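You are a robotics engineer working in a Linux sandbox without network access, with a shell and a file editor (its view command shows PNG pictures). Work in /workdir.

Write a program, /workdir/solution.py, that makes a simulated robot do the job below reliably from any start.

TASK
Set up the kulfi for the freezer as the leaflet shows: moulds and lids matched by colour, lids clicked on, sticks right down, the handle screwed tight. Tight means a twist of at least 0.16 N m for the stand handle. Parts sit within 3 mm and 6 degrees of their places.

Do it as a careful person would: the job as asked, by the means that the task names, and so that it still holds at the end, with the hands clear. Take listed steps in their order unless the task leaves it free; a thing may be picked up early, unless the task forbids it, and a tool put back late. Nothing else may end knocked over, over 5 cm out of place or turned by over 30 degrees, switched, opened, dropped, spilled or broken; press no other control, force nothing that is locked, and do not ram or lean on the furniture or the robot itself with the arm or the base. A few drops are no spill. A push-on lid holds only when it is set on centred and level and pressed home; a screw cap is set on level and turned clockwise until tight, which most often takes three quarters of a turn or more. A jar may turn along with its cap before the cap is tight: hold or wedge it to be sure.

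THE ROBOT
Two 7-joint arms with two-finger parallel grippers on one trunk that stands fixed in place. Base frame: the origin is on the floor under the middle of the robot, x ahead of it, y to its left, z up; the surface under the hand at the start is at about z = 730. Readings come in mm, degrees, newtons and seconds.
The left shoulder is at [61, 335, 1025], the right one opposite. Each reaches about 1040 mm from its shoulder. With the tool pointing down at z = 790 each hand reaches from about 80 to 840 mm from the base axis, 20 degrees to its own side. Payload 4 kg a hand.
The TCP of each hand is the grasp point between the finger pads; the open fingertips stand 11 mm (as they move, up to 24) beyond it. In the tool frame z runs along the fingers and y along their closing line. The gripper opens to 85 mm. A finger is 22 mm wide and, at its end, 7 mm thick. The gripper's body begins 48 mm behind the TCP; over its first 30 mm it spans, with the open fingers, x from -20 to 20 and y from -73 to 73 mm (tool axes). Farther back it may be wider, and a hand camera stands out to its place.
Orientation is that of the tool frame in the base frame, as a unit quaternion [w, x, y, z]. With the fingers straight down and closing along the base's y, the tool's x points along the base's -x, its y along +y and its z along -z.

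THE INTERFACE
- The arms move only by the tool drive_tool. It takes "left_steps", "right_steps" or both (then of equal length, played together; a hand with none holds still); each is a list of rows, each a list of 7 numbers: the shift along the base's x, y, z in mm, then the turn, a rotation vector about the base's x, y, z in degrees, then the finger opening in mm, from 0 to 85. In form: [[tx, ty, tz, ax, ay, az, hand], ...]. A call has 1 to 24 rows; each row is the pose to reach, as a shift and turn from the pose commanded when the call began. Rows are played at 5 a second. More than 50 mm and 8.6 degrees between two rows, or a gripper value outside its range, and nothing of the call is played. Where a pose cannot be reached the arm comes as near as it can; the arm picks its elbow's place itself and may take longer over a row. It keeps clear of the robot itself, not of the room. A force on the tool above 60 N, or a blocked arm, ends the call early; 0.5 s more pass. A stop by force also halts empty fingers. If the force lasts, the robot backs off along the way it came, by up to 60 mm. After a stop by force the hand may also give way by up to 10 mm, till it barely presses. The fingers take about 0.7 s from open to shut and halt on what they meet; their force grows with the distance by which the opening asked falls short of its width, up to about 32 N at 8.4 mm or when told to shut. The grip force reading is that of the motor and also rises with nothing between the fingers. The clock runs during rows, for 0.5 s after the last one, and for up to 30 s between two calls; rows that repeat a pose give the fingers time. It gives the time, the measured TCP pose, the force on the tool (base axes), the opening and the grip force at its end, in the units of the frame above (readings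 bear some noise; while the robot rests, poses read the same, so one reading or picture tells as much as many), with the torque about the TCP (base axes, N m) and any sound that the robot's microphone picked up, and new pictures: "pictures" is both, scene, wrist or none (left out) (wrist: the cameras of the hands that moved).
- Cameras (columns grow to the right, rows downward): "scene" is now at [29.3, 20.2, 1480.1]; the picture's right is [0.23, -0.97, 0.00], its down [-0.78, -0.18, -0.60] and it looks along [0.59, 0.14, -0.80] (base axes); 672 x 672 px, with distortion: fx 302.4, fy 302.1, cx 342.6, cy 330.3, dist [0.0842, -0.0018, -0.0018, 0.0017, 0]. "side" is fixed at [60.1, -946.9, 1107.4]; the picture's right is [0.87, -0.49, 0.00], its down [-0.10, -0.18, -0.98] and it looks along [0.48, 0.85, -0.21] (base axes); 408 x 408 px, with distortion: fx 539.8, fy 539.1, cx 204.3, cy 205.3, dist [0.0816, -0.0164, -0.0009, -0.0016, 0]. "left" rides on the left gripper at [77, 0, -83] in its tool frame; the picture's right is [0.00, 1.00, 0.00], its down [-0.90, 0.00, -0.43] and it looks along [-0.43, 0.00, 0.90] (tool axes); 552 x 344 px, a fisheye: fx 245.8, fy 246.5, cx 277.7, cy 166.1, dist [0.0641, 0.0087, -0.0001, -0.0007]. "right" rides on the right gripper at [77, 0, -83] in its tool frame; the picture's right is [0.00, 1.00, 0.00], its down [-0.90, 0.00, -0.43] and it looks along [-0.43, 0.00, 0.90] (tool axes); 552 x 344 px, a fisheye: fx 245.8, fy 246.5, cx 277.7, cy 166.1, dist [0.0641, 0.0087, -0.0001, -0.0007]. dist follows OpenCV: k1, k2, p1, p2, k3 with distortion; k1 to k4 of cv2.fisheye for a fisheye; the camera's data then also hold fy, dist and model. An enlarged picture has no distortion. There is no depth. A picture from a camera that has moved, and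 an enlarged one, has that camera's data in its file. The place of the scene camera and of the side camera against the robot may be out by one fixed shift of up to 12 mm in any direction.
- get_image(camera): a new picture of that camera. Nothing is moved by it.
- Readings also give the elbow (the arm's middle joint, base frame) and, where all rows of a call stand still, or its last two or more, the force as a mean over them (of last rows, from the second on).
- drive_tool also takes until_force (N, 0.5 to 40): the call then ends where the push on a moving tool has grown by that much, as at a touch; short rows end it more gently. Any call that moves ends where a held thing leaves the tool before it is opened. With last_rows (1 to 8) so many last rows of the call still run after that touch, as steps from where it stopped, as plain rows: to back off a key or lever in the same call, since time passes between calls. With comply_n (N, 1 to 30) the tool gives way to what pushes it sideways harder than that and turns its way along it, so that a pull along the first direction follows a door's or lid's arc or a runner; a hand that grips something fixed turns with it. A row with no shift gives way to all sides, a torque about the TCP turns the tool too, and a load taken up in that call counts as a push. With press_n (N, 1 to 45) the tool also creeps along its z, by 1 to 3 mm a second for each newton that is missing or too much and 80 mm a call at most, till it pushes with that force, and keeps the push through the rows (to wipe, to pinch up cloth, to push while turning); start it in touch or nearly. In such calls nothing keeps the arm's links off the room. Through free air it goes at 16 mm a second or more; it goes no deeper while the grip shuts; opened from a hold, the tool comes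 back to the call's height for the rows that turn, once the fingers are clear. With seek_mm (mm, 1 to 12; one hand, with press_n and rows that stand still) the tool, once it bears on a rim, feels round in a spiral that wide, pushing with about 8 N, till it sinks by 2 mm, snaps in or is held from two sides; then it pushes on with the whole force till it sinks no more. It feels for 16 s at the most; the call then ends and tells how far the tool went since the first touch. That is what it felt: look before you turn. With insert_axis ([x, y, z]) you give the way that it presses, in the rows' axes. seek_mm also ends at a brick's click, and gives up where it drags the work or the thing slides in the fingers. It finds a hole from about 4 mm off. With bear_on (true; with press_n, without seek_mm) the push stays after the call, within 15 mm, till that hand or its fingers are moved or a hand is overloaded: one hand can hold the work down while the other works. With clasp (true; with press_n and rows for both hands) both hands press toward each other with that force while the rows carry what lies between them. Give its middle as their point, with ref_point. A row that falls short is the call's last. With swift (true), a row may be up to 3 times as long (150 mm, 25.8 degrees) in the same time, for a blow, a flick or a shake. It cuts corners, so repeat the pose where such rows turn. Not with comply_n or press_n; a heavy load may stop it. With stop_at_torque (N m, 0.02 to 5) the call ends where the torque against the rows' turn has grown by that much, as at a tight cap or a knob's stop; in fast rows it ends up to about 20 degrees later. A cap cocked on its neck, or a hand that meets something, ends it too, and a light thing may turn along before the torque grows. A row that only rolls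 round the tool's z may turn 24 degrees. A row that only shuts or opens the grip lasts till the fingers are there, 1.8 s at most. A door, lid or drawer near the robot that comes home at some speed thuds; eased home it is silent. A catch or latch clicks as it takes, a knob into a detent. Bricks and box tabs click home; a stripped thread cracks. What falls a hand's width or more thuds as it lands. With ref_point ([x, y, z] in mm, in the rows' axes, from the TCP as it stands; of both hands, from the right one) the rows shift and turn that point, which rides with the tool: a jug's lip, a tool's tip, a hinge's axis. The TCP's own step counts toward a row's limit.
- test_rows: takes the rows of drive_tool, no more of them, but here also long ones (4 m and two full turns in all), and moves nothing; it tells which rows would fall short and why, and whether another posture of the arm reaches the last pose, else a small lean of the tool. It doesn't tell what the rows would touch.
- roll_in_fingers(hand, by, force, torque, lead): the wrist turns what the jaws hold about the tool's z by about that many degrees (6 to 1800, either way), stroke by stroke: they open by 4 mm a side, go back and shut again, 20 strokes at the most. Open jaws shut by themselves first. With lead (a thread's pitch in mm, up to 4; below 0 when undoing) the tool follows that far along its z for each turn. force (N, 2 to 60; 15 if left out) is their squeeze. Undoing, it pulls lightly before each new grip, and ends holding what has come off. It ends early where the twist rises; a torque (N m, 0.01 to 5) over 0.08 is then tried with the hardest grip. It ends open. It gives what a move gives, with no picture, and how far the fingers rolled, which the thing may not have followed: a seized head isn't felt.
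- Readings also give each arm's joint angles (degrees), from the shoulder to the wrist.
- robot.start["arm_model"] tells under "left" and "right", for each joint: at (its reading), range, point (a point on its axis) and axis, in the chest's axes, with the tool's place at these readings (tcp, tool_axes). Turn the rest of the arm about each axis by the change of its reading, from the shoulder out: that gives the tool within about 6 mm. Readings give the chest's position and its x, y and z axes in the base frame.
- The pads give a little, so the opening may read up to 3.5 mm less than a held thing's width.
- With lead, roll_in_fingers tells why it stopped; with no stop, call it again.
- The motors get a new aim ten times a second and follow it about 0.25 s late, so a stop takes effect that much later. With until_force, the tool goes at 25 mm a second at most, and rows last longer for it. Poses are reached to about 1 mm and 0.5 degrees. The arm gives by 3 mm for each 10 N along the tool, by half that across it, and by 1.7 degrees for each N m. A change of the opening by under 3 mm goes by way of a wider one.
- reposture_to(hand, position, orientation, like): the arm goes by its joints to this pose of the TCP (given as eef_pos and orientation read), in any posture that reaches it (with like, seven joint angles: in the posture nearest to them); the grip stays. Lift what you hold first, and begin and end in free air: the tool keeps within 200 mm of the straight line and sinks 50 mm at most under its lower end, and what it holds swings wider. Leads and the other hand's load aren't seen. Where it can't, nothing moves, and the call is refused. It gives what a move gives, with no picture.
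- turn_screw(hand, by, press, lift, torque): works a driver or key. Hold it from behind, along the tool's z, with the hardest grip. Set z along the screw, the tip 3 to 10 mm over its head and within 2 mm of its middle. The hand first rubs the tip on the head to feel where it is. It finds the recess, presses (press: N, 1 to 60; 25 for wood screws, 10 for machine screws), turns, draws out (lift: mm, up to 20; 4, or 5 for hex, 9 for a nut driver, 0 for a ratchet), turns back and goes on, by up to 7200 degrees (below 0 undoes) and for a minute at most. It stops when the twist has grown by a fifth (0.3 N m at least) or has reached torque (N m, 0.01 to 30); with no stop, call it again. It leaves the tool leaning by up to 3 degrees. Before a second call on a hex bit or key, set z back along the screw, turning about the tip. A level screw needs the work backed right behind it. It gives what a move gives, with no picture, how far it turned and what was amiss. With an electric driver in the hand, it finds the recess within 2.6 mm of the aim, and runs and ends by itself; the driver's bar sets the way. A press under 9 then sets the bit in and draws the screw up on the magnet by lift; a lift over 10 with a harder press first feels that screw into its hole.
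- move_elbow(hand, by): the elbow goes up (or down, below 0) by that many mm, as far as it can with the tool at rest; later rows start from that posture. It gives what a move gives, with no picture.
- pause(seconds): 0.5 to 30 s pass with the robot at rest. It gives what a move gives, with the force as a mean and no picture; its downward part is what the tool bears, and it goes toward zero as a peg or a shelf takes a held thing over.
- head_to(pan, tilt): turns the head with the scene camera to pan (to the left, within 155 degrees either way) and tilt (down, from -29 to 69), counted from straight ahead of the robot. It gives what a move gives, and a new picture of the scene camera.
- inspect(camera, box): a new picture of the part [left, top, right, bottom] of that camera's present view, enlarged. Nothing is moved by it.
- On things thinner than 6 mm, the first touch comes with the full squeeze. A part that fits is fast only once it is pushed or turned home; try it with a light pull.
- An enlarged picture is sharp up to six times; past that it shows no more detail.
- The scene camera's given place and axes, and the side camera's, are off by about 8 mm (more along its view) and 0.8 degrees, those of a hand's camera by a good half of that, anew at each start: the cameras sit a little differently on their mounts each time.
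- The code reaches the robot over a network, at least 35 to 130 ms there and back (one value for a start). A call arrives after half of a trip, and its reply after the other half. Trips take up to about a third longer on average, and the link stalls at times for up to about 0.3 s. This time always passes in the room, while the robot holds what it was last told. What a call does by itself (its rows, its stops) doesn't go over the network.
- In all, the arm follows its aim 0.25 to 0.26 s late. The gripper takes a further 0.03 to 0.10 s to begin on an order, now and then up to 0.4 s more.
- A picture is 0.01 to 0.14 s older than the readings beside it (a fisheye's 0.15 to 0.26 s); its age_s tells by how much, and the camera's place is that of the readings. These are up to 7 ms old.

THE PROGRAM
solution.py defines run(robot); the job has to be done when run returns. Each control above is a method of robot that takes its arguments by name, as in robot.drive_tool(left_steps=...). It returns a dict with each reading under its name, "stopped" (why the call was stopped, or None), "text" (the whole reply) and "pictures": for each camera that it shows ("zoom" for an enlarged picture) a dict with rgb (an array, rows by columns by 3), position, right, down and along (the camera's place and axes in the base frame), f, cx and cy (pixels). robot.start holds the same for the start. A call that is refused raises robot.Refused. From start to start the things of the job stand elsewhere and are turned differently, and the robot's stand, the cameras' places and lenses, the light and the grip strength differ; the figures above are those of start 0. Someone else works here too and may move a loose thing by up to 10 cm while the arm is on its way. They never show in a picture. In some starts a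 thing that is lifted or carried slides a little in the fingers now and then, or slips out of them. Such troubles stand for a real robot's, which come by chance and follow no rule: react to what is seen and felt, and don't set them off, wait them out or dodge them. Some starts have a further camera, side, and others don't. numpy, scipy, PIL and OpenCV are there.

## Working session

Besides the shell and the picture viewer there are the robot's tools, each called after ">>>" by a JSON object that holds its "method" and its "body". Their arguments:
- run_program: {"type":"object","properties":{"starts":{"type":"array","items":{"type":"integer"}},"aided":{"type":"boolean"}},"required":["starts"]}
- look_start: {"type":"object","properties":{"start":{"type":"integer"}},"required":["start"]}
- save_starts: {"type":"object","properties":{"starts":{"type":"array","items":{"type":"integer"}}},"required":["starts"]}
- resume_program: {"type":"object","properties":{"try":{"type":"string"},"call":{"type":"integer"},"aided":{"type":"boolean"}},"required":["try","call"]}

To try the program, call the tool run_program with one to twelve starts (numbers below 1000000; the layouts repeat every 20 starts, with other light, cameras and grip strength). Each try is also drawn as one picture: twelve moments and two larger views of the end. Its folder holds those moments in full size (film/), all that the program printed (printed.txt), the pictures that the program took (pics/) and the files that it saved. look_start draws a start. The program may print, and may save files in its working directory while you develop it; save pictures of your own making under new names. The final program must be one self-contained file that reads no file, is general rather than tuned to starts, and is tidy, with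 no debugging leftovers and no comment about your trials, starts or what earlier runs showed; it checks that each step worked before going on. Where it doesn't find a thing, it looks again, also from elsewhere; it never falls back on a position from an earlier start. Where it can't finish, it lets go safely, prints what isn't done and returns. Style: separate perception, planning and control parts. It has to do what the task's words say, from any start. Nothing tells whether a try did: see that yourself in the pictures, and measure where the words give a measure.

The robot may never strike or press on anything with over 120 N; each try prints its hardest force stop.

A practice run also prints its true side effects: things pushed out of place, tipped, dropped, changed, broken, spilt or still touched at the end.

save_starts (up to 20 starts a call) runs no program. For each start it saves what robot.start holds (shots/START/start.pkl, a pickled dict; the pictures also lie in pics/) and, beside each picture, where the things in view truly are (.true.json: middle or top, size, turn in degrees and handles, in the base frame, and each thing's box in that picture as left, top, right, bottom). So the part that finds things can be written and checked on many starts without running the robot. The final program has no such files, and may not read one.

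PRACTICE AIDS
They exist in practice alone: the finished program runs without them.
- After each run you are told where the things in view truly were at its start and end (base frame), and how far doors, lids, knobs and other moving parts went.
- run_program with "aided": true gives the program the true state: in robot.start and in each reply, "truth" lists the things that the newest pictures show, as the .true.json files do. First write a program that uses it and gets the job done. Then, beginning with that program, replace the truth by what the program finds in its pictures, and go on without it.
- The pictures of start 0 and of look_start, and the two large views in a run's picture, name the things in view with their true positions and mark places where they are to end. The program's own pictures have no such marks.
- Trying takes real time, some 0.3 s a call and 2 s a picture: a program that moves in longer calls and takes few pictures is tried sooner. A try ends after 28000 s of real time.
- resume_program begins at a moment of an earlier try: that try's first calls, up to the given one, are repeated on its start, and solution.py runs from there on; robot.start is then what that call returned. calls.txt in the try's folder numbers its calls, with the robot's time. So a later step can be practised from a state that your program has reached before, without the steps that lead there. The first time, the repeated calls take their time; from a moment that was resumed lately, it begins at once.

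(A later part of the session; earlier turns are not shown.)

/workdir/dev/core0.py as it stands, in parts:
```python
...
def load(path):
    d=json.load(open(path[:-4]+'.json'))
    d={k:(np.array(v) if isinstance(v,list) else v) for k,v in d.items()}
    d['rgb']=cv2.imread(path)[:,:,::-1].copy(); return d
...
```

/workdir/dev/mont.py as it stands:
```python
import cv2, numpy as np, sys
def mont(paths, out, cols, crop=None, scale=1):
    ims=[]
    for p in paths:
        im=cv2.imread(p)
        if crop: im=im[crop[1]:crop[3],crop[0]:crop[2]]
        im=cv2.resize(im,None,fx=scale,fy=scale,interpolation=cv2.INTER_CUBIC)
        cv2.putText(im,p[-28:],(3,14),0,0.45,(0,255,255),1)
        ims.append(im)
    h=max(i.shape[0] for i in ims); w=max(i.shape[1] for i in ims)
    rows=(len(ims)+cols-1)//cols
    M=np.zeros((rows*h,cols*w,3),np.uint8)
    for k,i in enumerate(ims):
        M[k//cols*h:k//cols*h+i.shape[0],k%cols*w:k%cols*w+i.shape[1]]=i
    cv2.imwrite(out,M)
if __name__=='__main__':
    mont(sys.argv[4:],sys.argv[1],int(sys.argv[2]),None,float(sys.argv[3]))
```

>>> {"method": "run_program", "body": {"starts": [1,2,5,14], "aided": true}}

```text
start 1: the program ran to its end; ended at 77 s after 69 calls; force stops 0; side effects: none; picture: runs/017_start1/film.png
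truly, at the start (base frame, mm): kulfi stand middle [690.0, 253.0, 764.0], turned -87.0 degrees; green kulfi mould middle [753.0, 452.0, 774.0], turned -180.0 degrees; kulfi stick middle [552.0, 100.0, 798.0], turned -90.0 degrees; orange kulfi mould middle [517.0, 408.0, 774.0], turned -79.0 degrees; kulfi stick middle [552.0, 65.0, 798.0], turned -90.0 degrees; pink kulfi mould middle [521.0, 568.0, 774.0], turned 178.0 degrees; kulfi stick middle [552.0, 28.0, 798.0], turned -90.0 degrees; green kulfi mould middle [560.0, 468.0, 779.0], turned -90.0 degrees; kulfi stick middle [551.0, -8.0, 798.0], turned -90.0 degrees; orange kulfi mould middle [650.0, 390.0, 779.0], turned -90.0 degrees; kulfi stick middle [551.0, -44.0, 798.0], turned -90.0 degrees; pink kulfi mould middle [724.0, 577.0, 774.0], turned 75.0 degrees; kulfi stick middle [551.0, -80.0, 798.0], turned -90.0 degrees; green mould lid middle [706.0, -91.0, 739.0], turned 165.0 degrees; orange mould lid middle [672.0, 17.0, 739.0], turned 147.0 degrees; pink mould lid middle [741.0, 101.0, 739.0], turned 163.0 degrees
truly, at the end (base frame, mm): kulfi stand middle [690.0, 253.0, 764.0], turned -87.0 degrees; green kulfi mould middle [753.0, 452.0, 774.0], turned -180.0 degrees; kulfi stick middle [552.0, 100.0, 798.0], turned -90.0 degrees; orange kulfi mould middle [517.0, 408.0, 774.0], turned -79.0 degrees; kulfi stick middle [552.0, 65.0, 798.0], turned -90.0 degrees; pink kulfi mould middle [521.0, 568.0, 774.0], turned 178.0 degrees; kulfi stick middle [552.0, 28.0, 798.0], turned -90.0 degrees; green kulfi mould middle [560.0, 468.0, 779.0], turned -90.0 degrees; kulfi stick middle [551.0, -8.0, 798.0], turned -90.0 degrees; orange kulfi mould middle [650.0, 390.0, 779.0], turned -90.0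 degrees; kulfi stick middle [551.0, -44.0, 798.0], turned -90.0 degrees; pink kulfi mould middle [724.0, 577.0, 774.0], turned 75.0 degrees; kulfi stick middle [551.0, -80.0, 798.0], turned -90.0 degrees; green mould lid middle [706.0, -91.0, 739.0], turned 165.0 degrees; orange mould lid middle [672.0, 17.0, 739.0], turned 147.0 degrees; pink mould lid middle [741.0, 101.0, 739.0], turned 163.0 degrees
park t 3.4 p [476.6, -253.3, 1060.5, -119.8, 8.2, 0.2] F [0.4, 0.4, -0.4] T [0.01, 0.02, 0.04] gap 85.0 0.1
    >> right hand out of reach, approached as far as the arm can: row 1 (row 1: joint 6, 7 at its end (1 is at the shoulder); short by 12.0 mm and 7.0 degrees)
st t 11.0 p [530.6, 479.9, 1130.5, -0.1, 25.0, 0.0] F [0.1, 0.3, 0.2] T [0.02, -0.02, 0.02] gap 85.1 0.1
[105.8, 369.9, 1442.5] [-35.4, 8.6, -13.5, 87.1, -8.3, 61.5, 25.0]
st t 14.6 p [530.4, 162.1, 1128.9, -0.1, 25.0, 0.0] F [-0.7, -1.2, 0.2] T [0.0, -0.04, 0.02] gap 85.1 0.1
[137.5, 331.2, 1440.9] [3.3, 10.9, -28.2, 85.8, 19.3, 63.7, -35.5]
cal t 17.9 p [703.6, 248.5, 1003.7, -7.3, 25.1, -0.1] F [0.3, 0.2, 0.7] T [-0.03, 0.02, 0.02] gap 85.1 0.1
[289.6, 372.8, 1374.7] [-8.8, 34.3, -27.6, 76.4, 22.6, 48.6, -15.4]
cal t 21.6 p [705.4, 214.8, 928.6, -67.4, 9.7, 0.3] F [-0.2, -0.4, -0.5] T [-0.01, 0.01, 0.01] gap 85.1 0.1
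[400.3, 391.5, 1266.3] [-9.1, 55.6, -43.2, 51.2, 27.9, 76.3, 45.2]
cal t 27.0 p [716.3, 286.7, 928.1, 52.6, 10.1, -0.4] F [-0.1, -0.1, 0.7] T [0.02, 0.04, -0.02] gap 85.1 0.0
[381.7, 313.7, 1295.0] [3.5, 50.2, -10.7, 52.0, 17.6, 74.0, -66.8]
cal t 30.9 p [751.8, 244.6, 884.3, -7.6, -0.0, 0.2] F [0.0, 0.4, 0.4] T [0.0, -0.02, 0.02] gap 85.1 0.1
[445.3, 315.2, 1190.4] [2.9, 66.8, -22.5, 25.1, 20.7, 89.8, -4.6]
[-10.3, 292.6, 1439.8] [-33.6, -10.8, -6.3, 107.8, -14.1, 61.3, 31.4]
st t 57.4 p [476.6, -252.9, 1059.4, -119.2, 8.2, 0.2] F [0.6, 0.9, -0.4] T [0.01, -0.01, -0.02] gap 85.0 0.0
[375.7, -481.1, 1257.4] [-23.7, 57.1, -105.3, 78.6, 58.4, 117.2, 175.8]
cal t 63.3 p [475.5, -242.8, 1056.3, -117.4, 8.4, 0.6] F [0.2, -0.2, 0.1] T [-0.03, -0.03, -0.03] gap 85.0 0.0
[379.2, -476.0, 1255.3] [-22.1, 57.5, -105.6, 79.3, 59.1, 117.2, 175.6]
cal t 69.2 p [474.0, -234.9, 1051.4, -115.3, 8.8, 1.4] F [0.3, -0.2, -0.1] T [-0.01, -0.01, -0.02] gap 85.0 0.0
[383.7, -469.5, 1250.9] [-20.7, 58.1, -105.9, 80.5, 60.2, 117.3, 175.7]
real 143.20524263381958

start 2: the program ran to its end; ended at 69 s after 55 calls; force stops 0; side effects: none; picture: runs/017_start2/film.png
truly, at the start (base frame, mm): kulfi stand middle [694.0, 95.0, 764.0], turned -91.0 degrees; green kulfi mould middle [650.0, 318.0, 779.0], turned -90.0 degrees; kulfi stick middle [544.0, -69.0, 798.0], turned -87.0 degrees; orange kulfi mould middle [545.0, 160.0, 774.0], turned 106.0 degrees; kulfi stick middle [546.0, -105.0, 798.0], turned -87.0 degrees; pink kulfi mould middle [530.0, 484.0, 774.0], turned 147.0 degrees; kulfi stick middle [549.0, -141.0, 798.0], turned -87.0 degrees; green kulfi mould middle [560.0, 318.0, 779.0], turned -90.0 degrees; kulfi stick middle [551.0, -177.0,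 798.0], turned -87.0 degrees; orange kulfi mould middle [717.0, 254.0, 774.0], turned -77.0 degrees; kulfi stick middle [553.0, -212.0, 798.0], turned -87.0 degrees; pink kulfi mould middle [773.0, 369.0, 774.0], turned 30.0 degrees; kulfi stick middle [555.0, -248.0, 798.0], turned -87.0 degrees; green mould lid middle [670.0, -248.0, 739.0], turned -72.0 degrees; orange mould lid middle [633.0, -171.0, 739.0], turned -177.0 degrees; pink mould lid middle [782.0, -63.0, 739.0], turned -53.0 degrees
truly, at the end (base frame, mm): kulfi stand middle [694.0, 95.0, 764.0], turned -91.0 degrees; green kulfi mould middle [650.0, 318.0, 779.0], turned -90.0 degrees; kulfi stick middle [544.0, -69.0, 798.0], turned -87.0 degrees; orange kulfi mould middle [545.0, 160.0, 774.0], turned 106.0 degrees; kulfi stick middle [546.0, -105.0, 798.0], turned -87.0 degrees; pink kulfi mould middle [530.0, 484.0, 774.0], turned 147.0 degrees; kulfi stick middle [549.0, -141.0, 798.0], turned -87.0 degrees; green kulfi mould middle [560.0, 318.0, 779.0], turned -90.0 degrees; kulfi stick middle [551.0, -177.0, 798.0], turned -87.0 degrees; orange kulfi mould middle [717.0, 254.0, 774.0], turned -77.0 degrees; kulfi stick middle [553.0, -212.0, 798.0], turned -87.0 degrees; pink kulfi mould middle [773.0, 369.0, 774.0], turned 30.0 degrees; kulfi stick middle [555.0, -248.0, 798.0], turned -87.0 degrees; green mould lid middle [670.0, -248.0, 739.0], turned -72.0 degrees; orange mould lid middle [633.0, -171.0, 739.0], turned -177.0 degrees; pink mould lid middle [782.0, -63.0, 739.0], turned -53.0 degrees
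park t 3.3 p [502.5, -410.2, 1036.2, 120.7, 7.9, -0.2] F [-0.5, 0.6, -0.2] T [-0.03, 0.0, 0.02] gap 85.3 0.1
    >> right hand out of reach, approached as far as the arm can: row 1 (row 1: joint 6, 7 at its end (1 is at the shoulder); short by 7.0 mm and 7.0 degrees)
st t 10.9 p [529.9, 480.2, 1129.8, -0.3, 25.0, -0.0] F [-0.1, -0.2, 0.4] T [0.01, -0.01, 0.01] gap 85.1 0.0
[119.8, 347.9, 1442.3] [-11.2, 7.7, 15.3, 88.2, -14.5, 62.3, 30.5]
st t 14.5 p [531.0, 159.1, 1131.4, 0.2, 25.0, -0.1] F [0.7, 0.0, -0.2] T [-0.02, 0.0, 0.02] gap 85.1 0.1
[125.4, 307.9, 1439.5] [22.9, 9.4, -4.5, 85.7, 13.4, 63.0, -31.1]
cal t 17.7 p [706.1, 90.4, 1003.3, -21.0, 24.8, 0.4] F [0.1, -0.4, 0.5] T [-0.01, -0.02, -0.02] gap 85.1 0.0
[306.3, 263.2, 1359.1] [16.3, 37.6, -7.6, 66.5, 6.5, 51.5, -3.4]
cal t 21.5 p [701.6, 53.8, 928.9, -80.6, 10.2, 0.1] F [-0.6, 0.3, 0.0] T [0.02, -0.01, -0.01] gap 85.1 0.1
[410.7, 252.0, 1241.6] [13.5, 59.5, -22.7, 34.3, 11.0, 82.5, 55.2]
cal t 26.6 p [727.0, 121.8, 927.1, 39.0, 10.0, -0.4] F [0.5, 0.1, 0.1] T [0.0, -0.03, -0.01] gap 85.1 0.1
[389.0, 194.4, 1251.8] [23.0, 57.4, 7.7, 36.1, 1.7, 81.1, -58.3]
cal t 30.4 p [743.5, 84.7, 893.8, -7.3, 2.5, 0.2] F [0.1, 1.3, -0.9] T [0.01, -0.02, 0.01] gap 85.1 0.0
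[443.9, 196.7, 1136.2] [19.9, 74.9, 0.0, 2.6, 0.8, 100.1, -12.5]
[-22.8, 327.7, 1435.9] [-5.4, -11.5, 15.9, 108.7, -7.0, 59.4, 24.3]
st t 60.3 p [501.9, -409.6, 1035.6, 120.7, 7.9, -0.2] F [0.5, 0.0, -0.1] T [-0.02, 0.0, -0.02] gap 85.3 0.0
[384.9, -180.6, 1244.0] [26.7, 57.6, 106.4, 80.2, -58.5, 116.9, -175.5]
cal t 62.2 p [501.9, -409.7, 1035.6, 120.7, 7.9, -0.2] F [-0.2, 0.4, -0.6] T [-0.01, 0.0, 0.0] gap 85.3 0.0
[384.9, -180.6, 1244.0] [26.7, 57.6, 106.4, 80.2, -58.5, 116.9, -175.5]
cal t 64.1 p [501.5, -407.2, 1033.8, 120.3, 8.4, -0.3] F [0.4, -0.2, 0.3] T [-0.01, -0.01, -0.02] gap 85.3 0.1
[387.4, -179.0, 1242.7] [26.7, 58.2, 106.9, 80.6, -59.2, 117.6, -175.6]
real 122.0861747264862

start 5: the program ran to its end; ended at 75 s after 65 calls; force stops 0; side effects: none; picture: runs/017_start5/film.png
truly, at the start (base frame, mm): kulfi stand middle [697.0, 81.0, 764.0], turned -94.0 degrees; green kulfi mould middle [739.0, 378.0, 774.0], turned -12.0 degrees; kulfi stick middle [543.0, -39.0, 798.0], turned -89.0 degrees; orange kulfi mould middle [555.0, 220.0, 779.0], turned -85.0 degrees; kulfi stick middle [544.0, -75.0, 798.0], turned -89.0 degrees; pink kulfi mould middle [600.0, 461.0, 774.0], turned 126.0 degrees; kulfi stick middle [544.0, -111.0, 798.0], turned -89.0 degrees; green kulfi mould middle [549.0, 298.0, 779.0], turned -85.0 degrees; kulfi stick middle [545.0, -147.0, 798.0], turned -89.0 degrees; orange kulfi mould middle [645.0, 227.0, 779.0], turned -85.0 degrees; kulfi stick middle [545.0, -183.0, 798.0], turned -89.0 degrees; pink kulfi mould middle [737.0, 498.0, 774.0], turned 51.0 degrees; kulfi stick middle [546.0, -219.0, 798.0], turned -89.0 degrees; green mould lid middle [668.0, -226.0, 739.0], turned -59.0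 degrees; orange mould lid middle [650.0, -142.0, 739.0], turned -173.0 degrees; pink mould lid middle [763.0, -65.0, 739.0], turned 175.0 degrees
truly, at the end (base frame, mm): kulfi stand middle [697.0, 81.0, 764.0], turned -94.0 degrees; green kulfi mould middle [739.0, 378.0, 774.0], turned -12.0 degrees; kulfi stick middle [543.0, -39.0, 798.0], turned -89.0 degrees; orange kulfi mould middle [555.0, 220.0, 779.0], turned -85.0 degrees; kulfi stick middle [544.0, -75.0, 798.0], turned -89.0 degrees; pink kulfi mould middle [600.0, 461.0, 774.0], turned 126.0 degrees; kulfi stick middle [544.0, -111.0, 798.0], turned -89.0 degrees; green kulfi mould middle [549.0, 298.0, 779.0], turned -85.0 degrees; kulfi stick middle [545.0, -147.0, 798.0], turned -89.0 degrees; orange kulfi mould middle [645.0, 227.0, 779.0], turned -85.0 degrees; kulfi stick middle [545.0, -183.0, 798.0], turned -89.0 degrees; pink kulfi mould middle [737.0, 498.0, 774.0], turned 51.0 degrees; kulfi stick middle [546.0, -219.0, 798.0], turned -89.0 degrees; green mould lid middle [668.0, -226.0, 739.0], turned -59.0 degrees; orange mould lid middle [650.0, -142.0, 739.0], turned -173.0 degrees; pink mould lid middle [763.0, -65.0, 739.0], turned 175.0 degrees
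park t 3.4 p [432.7, -341.4, 1073.2, -124.2, 7.2, 0.3] F [0.6, -0.1, -0.1] T [0.03, 0.03, -0.01] gap 85.3 0.1
    >> right hand out of reach, approached as far as the arm can: row 1 (row 1: joint 6, 7 at its end (1 is at the shoulder); short by 7.0 mm and 7.0 degrees)
st t 11.2 p [530.7, 479.5, 1128.9, 0.2, 25.0, -0.2] F [-0.4, -0.9, 0.2] T [-0.03, 0.01, 0.01] gap 85.0 0.1
[103.7, 382.7, 1439.8] [-44.8, 9.6, -25.1, 87.0, -5.5, 61.1, 22.6]
st t 15.0 p [530.2, 160.0, 1129.9, 0.1, 25.0, -0.2] F [0.0, -0.3, -0.6] T [0.02, 0.02, 0.0] gap 85.0 0.0
[146.5, 346.7, 1437.0] [-5.8, 12.6, -40.7, 85.3, 23.4, 65.0, -38.9]
cal t 18.4 p [710.2, 75.2, 1004.3, -22.0, 24.9, 0.4] F [-0.6, -0.2, 0.4] T [-0.03, 0.02, -0.02] gap 85.0 0.0
[352.9, 324.4, 1332.8] [3.2, 44.1, -40.0, 63.1, 35.4, 57.9, -19.8]
cal t 22.3 p [702.2, 40.0, 928.0, -81.6, 10.1, -0.1] F [0.3, -1.0, -0.9] T [-0.03, 0.01, 0.03] gap 85.0 0.1
[437.3, 271.5, 1205.1] [10.4, 65.1, -49.9, 30.2, 36.5, 87.3, 48.4]
cal t 27.6 p [730.9, 106.7, 928.2, 38.0, 9.9, -0.0] F [0.7, -0.2, -0.6] T [0.02, -0.01, 0.05] gap 85.0 0.2
[416.0, 227.9, 1226.1] [16.6, 61.9, -25.2, 29.4, 31.1, 87.1, -66.8]
cal t 30.9 p [745.5, 75.0, 898.5, -1.7, 3.7, -0.3] F [-0.3, 0.2, -0.5] T [0.02, 0.01, 0.0] gap 85.0 0.0
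[442.0, 196.7, 1133.8] [20.3, 75.2, -28.8, 2.5, 29.5, 99.1, -19.7]
[1.2, 269.2, 1438.3] [-49.6, -11.3, -17.8, 107.5, -18.4, 62.7, 36.5]
st t 56.9 p [432.5, -340.3, 1072.2, -124.2, 7.2, 0.3] F [-0.6, -0.4, 0.1] T [0.0, -0.03, 0.01] gap 85.3 0.0
[310.5, -564.4, 1270.2] [-40.7, 55.4, -112.3, 87.5, 53.7, 116.9, 175.5]
cal t 63.1 p [433.0, -329.3, 1067.5, -121.5, 7.9, 1.0] F [-0.4, 0.6, 0.5] T [-0.01, 0.03, 0.0] gap 85.3 0.0
[322.3, -556.7, 1266.2] [-38.4, 55.9, -112.4, 88.5, 54.6, 117.3, 175.4]
cal t 69.3 p [434.0, -321.8, 1062.9, -119.7, 8.3, 1.4] F [-0.3, 0.8, 0.3] T [0.01, 0.0, -0.02] gap 85.3 0.0
[332.6, -548.3, 1260.6] [-36.7, 56.6, -112.5, 89.2, 55.5, 117.5, 175.3]
real 137.39968752861023

start 14: the program ran to its end; ended at 76 s after 65 calls; force stops 0; side effects: none; picture: runs/017_start14/film.png
truly, at the start (base frame, mm): kulfi stand middle [749.0, 154.0, 764.0], turned -87.0 degrees; green kulfi mould middle [780.0, 337.0, 774.0], turned 149.0 degrees; kulfi stick middle [602.0, -14.0, 798.0], turned -93.0 degrees; orange kulfi mould middle [603.0, 226.0, 774.0], turned -166.0 degrees; kulfi stick middle [600.0, -50.0, 798.0], turned -93.0 degrees; pink kulfi mould middle [751.0, 520.0, 774.0], turned 22.0 degrees; kulfi stick middle [598.0, -86.0, 798.0], turned -93.0 degrees; green kulfi mould middle [610.0, 368.0, 779.0], turned -90.0 degrees; kulfi stick middle [597.0, -122.0, 798.0], turned -93.0 degrees; orange kulfi mould middle [700.0, 290.0, 779.0], turned -90.0 degrees; kulfi stick middle [595.0, -158.0, 798.0], turned -93.0 degrees; pink kulfi mould middle [767.0, 453.0, 774.0], turned -98.0 degrees; kulfi stick middle [593.0, -194.0, 798.0], turned -93.0 degrees; green mould lid middle [724.0, -177.0, 739.0], turned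 -11.0 degrees; orange mould lid middle [730.0, -102.0, 739.0], turned -97.0 degrees; pink mould lid middle [787.0, 8.0, 739.0], turned 174.0 degrees
truly, at the end (base frame, mm): kulfi stand middle [749.0, 154.0, 764.0], turned -87.0 degrees; green kulfi mould middle [780.0, 337.0, 774.0], turned 149.0 degrees; kulfi stick middle [602.0, -14.0, 798.0], turned -93.0 degrees; orange kulfi mould middle [603.0, 226.0, 774.0], turned -166.0 degrees; kulfi stick middle [600.0, -50.0, 798.0], turned -93.0 degrees; pink kulfi mould middle [751.0, 520.0, 774.0], turned 22.0 degrees; kulfi stick middle [598.0, -86.0, 798.0], turned -93.0 degrees; green kulfi mould middle [610.0, 368.0, 779.0], turned -90.0 degrees; kulfi stick middle [597.0, -122.0, 798.0], turned -93.0 degrees; orange kulfi mould middle [700.0, 290.0, 779.0], turned -90.0 degrees; kulfi stick middle [595.0, -158.0, 798.0], turned -93.0 degrees; pink kulfi mould middle [767.0, 453.0, 774.0], turned -98.0 degrees; kulfi stick middle [593.0, -194.0, 798.0], turned -93.0 degrees; green mould lid middle [724.0, -177.0, 739.0], turned -11.0 degrees; orange mould lid middle [730.0, -102.0, 739.0], turned -97.0 degrees; pink mould lid middle [787.0, 8.0, 739.0], turned 174.0 degrees
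park t 3.6 p [467.2, -279.3, 1061.1, -120.5, 8.2, 0.2] F [-0.3, -1.0, -0.8] T [-0.03, 0.02, 0.02] gap 85.4 0.0
    >> right hand out of reach, approached as far as the arm can: row 1 (row 1: joint 6, 7 at its end (1 is at the shoulder); short by 10.0 mm and 7.0 degrees)
st t 11.4 p [529.7, 479.4, 1129.2, -0.0, 25.0, -0.3] F [-0.3, -0.5, 0.1] T [-0.01, -0.04, 0.0] gap 85.2 0.1
[105.6, 372.1, 1442.3] [-36.5, 8.6, -14.6, 87.4, -8.5, 61.4, 25.2]
st t 15.3 p [530.7, 159.7, 1129.8, -0.3, 25.0, 0.2] F [0.1, 0.3, -0.5] T [-0.02, 0.01, -0.01] gap 85.2 0.0
[140.5, 333.5, 1438.6] [3.0, 11.2, -29.2, 85.4, 20.0, 64.2, -36.0]
cal t 18.8 p [762.3, 150.1, 1003.9, -14.3, 25.1, -0.2] F [-0.1, 1.0, 0.3] T [0.03, -0.02, -0.03] gap 85.2 0.1
[357.5, 326.6, 1320.1] [1.7, 45.5, -29.7, 56.3, 26.7, 58.1, -13.9]
cal t 22.8 p [759.9, 113.7, 928.8, -75.1, 9.8, 0.2] F [-0.2, -0.7, 0.3] T [-0.01, 0.02, -0.02] gap 85.2 0.1
[449.7, 246.9, 1146.7] [13.0, 73.3, -40.0, 2.5, 30.9, 99.5, 58.6]
cal t 28.9 p [778.5, 183.9, 928.5, 45.4, 10.0, -0.1] F [0.1, 0.9, -0.4] T [0.02, 0.03, 0.02] gap 85.2 0.0
[449.5, 233.7, 1152.2] [14.7, 72.7, -18.2, 2.8, 26.8, 99.5, -59.1]
cal t 31.4 p [782.5, 176.7, 920.3, 35.2, 8.7, -0.1] F [0.3, -0.2, -0.2] T [0.03, 0.02, 0.01] gap 85.2 0.1
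[447.6, 232.6, 1146.7] [14.4, 73.6, -19.1, 2.1, 25.6, 98.7, -49.0]
[1.3, 275.8, 1437.8] [-48.7, -11.2, -17.5, 107.6, -18.2, 62.4, 36.6]
st t 57.9 p [466.5, -278.2, 1060.0, -120.0, 8.1, 0.2] F [0.7, 0.8, 1.2] T [0.01, 0.0, 0.03] gap 85.4 0.1
[359.5, -507.8, 1260.1] [-28.3, 57.0, -107.3, 81.7, 57.5, 117.1, 175.7]
cal t 64.2 p [466.9, -270.3, 1056.7, -118.3, 8.0, 0.8] F [0.1, 0.8, -0.8] T [-0.01, 0.02, 0.02] gap 85.4 0.2
[367.2, -500.0, 1256.9] [-27.0, 57.5, -107.7, 82.4, 58.4, 117.0, 175.8]
cal t 70.6 p [466.7, -262.2, 1051.2, -116.3, 8.4, 1.4] F [-0.2, -0.1, 0.3] T [-0.02, 0.01, 0.02] gap 85.4 0.0
[375.8, -495.5, 1250.2] [-25.5, 58.2, -107.9, 83.5, 59.4, 117.1, 175.7]
real 138.75687980651855
```

```bash
cd /workdir; ls runs | tail -4; tail -qn1 runs/0*_start{1,2,5,14}/printed.txt
```

```text
017_start1
017_start14
017_start2
017_start5
real 143.20524263381958
real 122.0861747264862
real 137.39968752861023
real 138.75687980651855
```

```bash
cd /workdir; ls runs/017_start1/pics | grep png | tr '\n' ' '; python3 -c "
import pickle; s=pickle.load(open('shots/0/start.pkl','rb')); print(s['arm_model']['right'])"; python3 dev/mont.py dev/v/a.png 2 1.1 $(for s in 1 2 5 14; do ls runs/017_start$s/pics/*zoom.png | head -2; done)
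```

```text
000_left.png 000_right.png 000_scene.png 000_side.png 001_scene.png 008_zoom.png 012_zoom.png 015_zoom.png 019_zoom.png 023_zoom.png 026_zoom.png 033_zoom.png 039_zoom.png 046_zoom.png 052_zoom.png 061_zoom.png 070_zoom.png 081_zoom.png {'at': [-30.17, 33.11, -69.15, 86.09, 31.03, 82.08, 139.87], 'range': [[-175.0, 175.0], [-126.0, 126.0], [-175.0, 175.0], [2.0, 145.0], [-175.0, 175.0], [-117.0, 117.0], [-175.0, 175.0]], 'point': [[60.0, -330.0, -128.4], [57.3, -334.6, 0.0], [153.5, -397.9, 176.2], [249.6, -451.2, 355.7], [404.4, -313.8, 330.4], [484.6, -246.1, 315.9], [484.6, -245.9, 148.4]], 'axis': [[0.0, 0.0, 1.0], [0.5026, 0.8645, 0.0], [-0.4723, 0.2746, -0.8376], [-0.4977, 0.7012, 0.5105], [-0.758, -0.6378, 0.137], [-0.6439, 0.7651, -0.0002], [-0.0008, -0.0004, 1.0]], 'slides': [False, False, False, False, False, False, False], 'tcp': [484.8, -245.9, 6.4], 'tool_axes': [[-1.0, 0.0009, -0.0008], [0.0009, 1.0, 0.0004], [0.0008, 0.0004, -1.0]]}
```

View /workdir/dev/v/a.png

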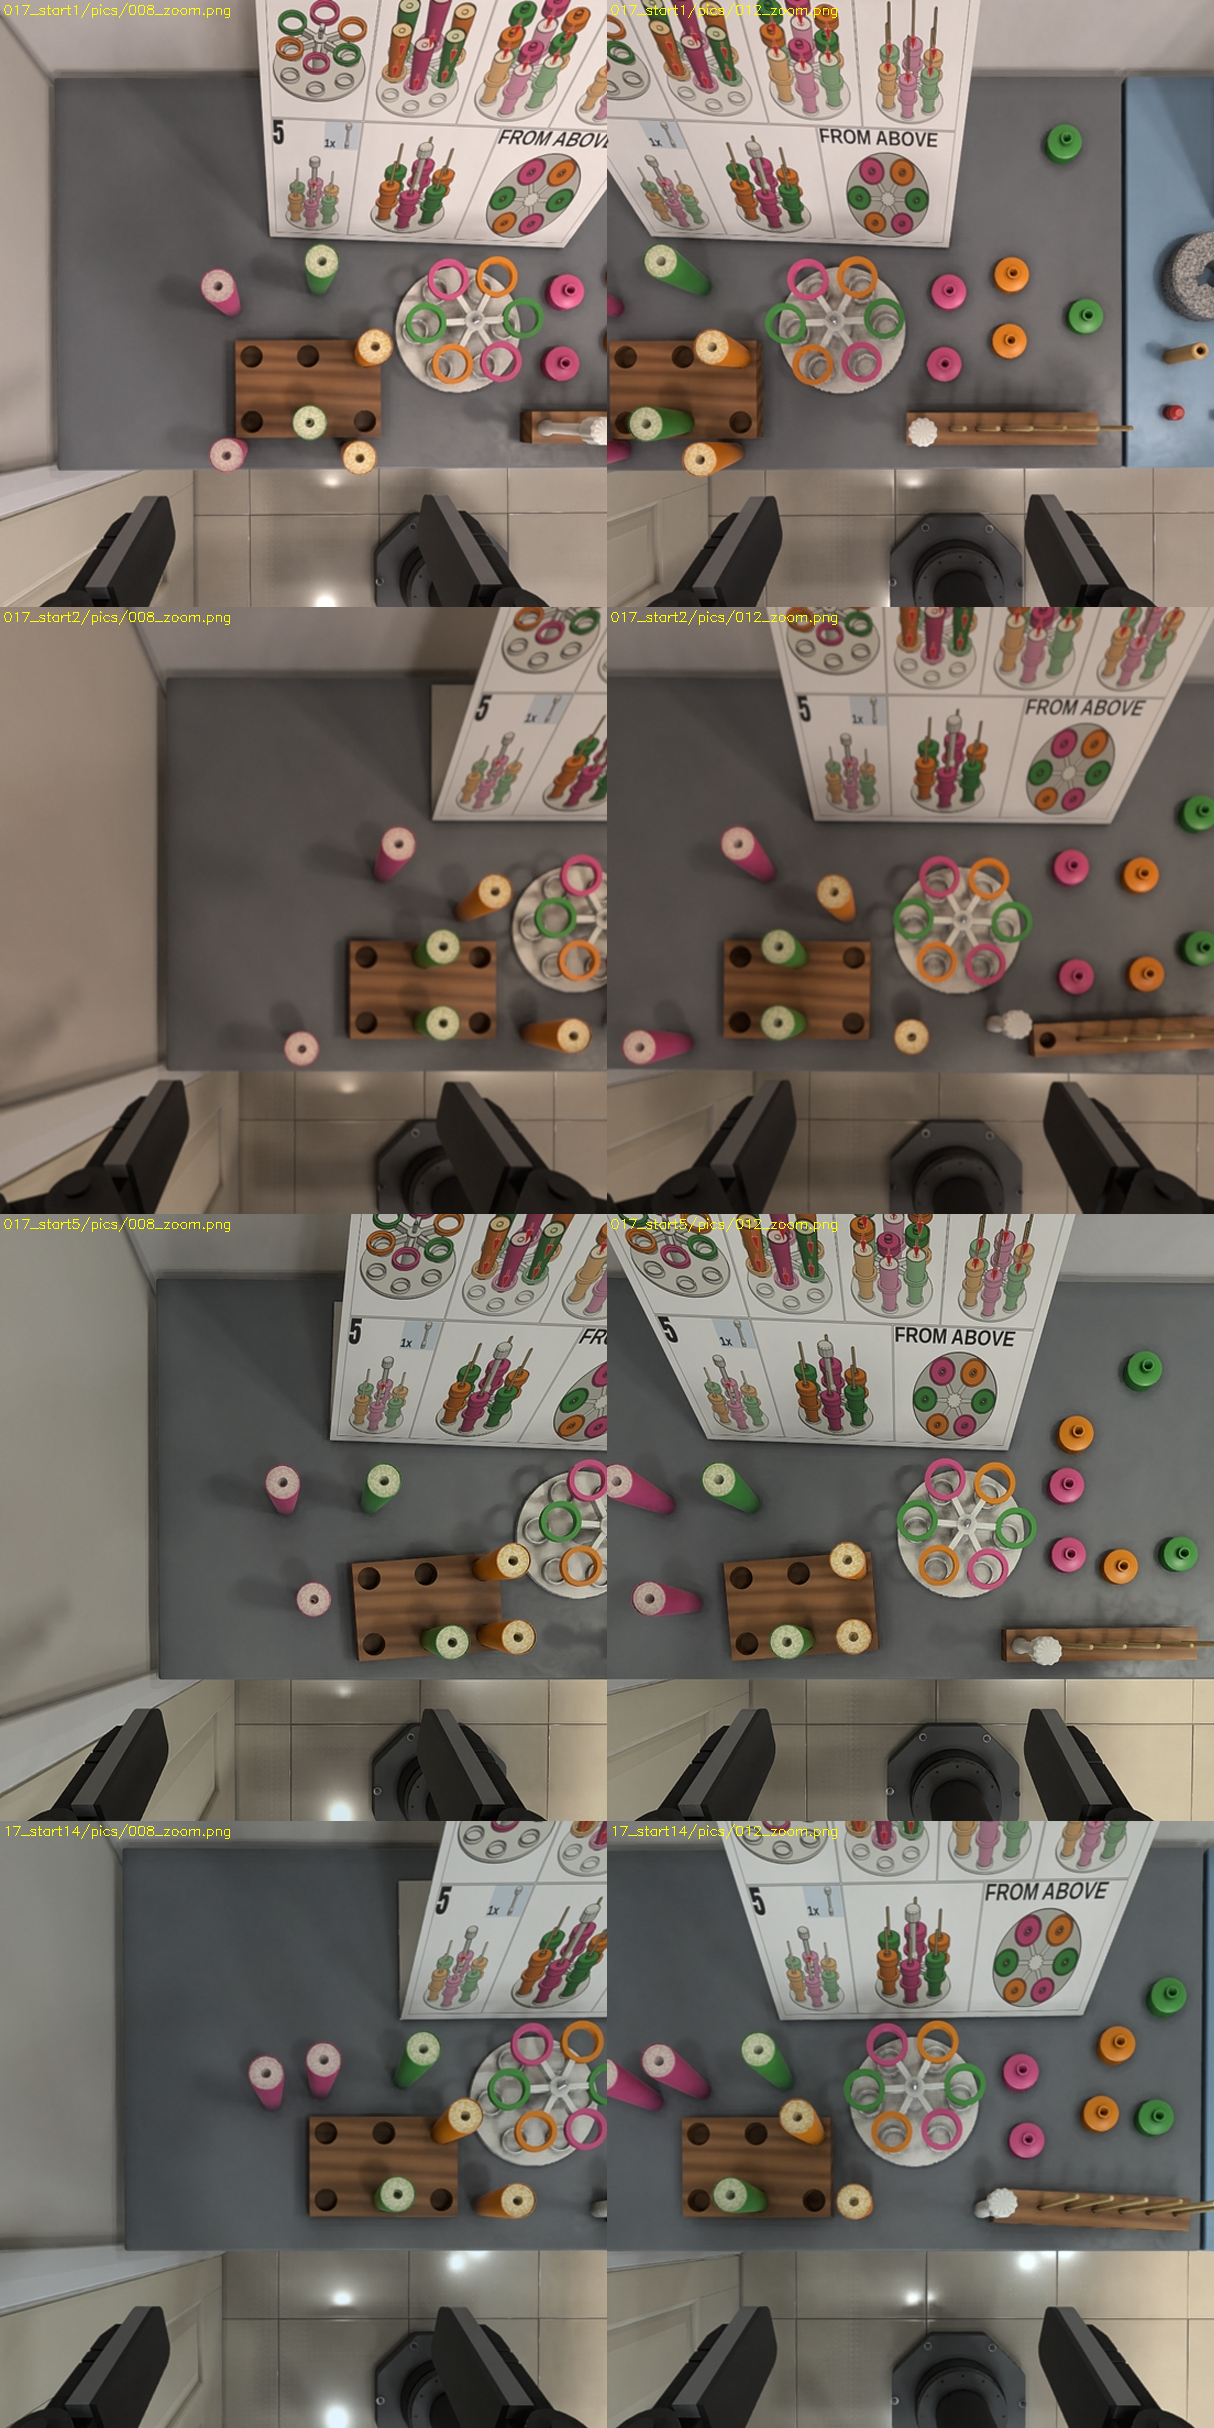

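```bash
cd /workdir; python3 dev/mont.py dev/v/a.png 4 0.62 $(for s in 1 2 5 14; do ls runs/017_start$s/pics/*zoom.png | sed -n '4p;7,9p'; done)
```

```text
(no output)
```

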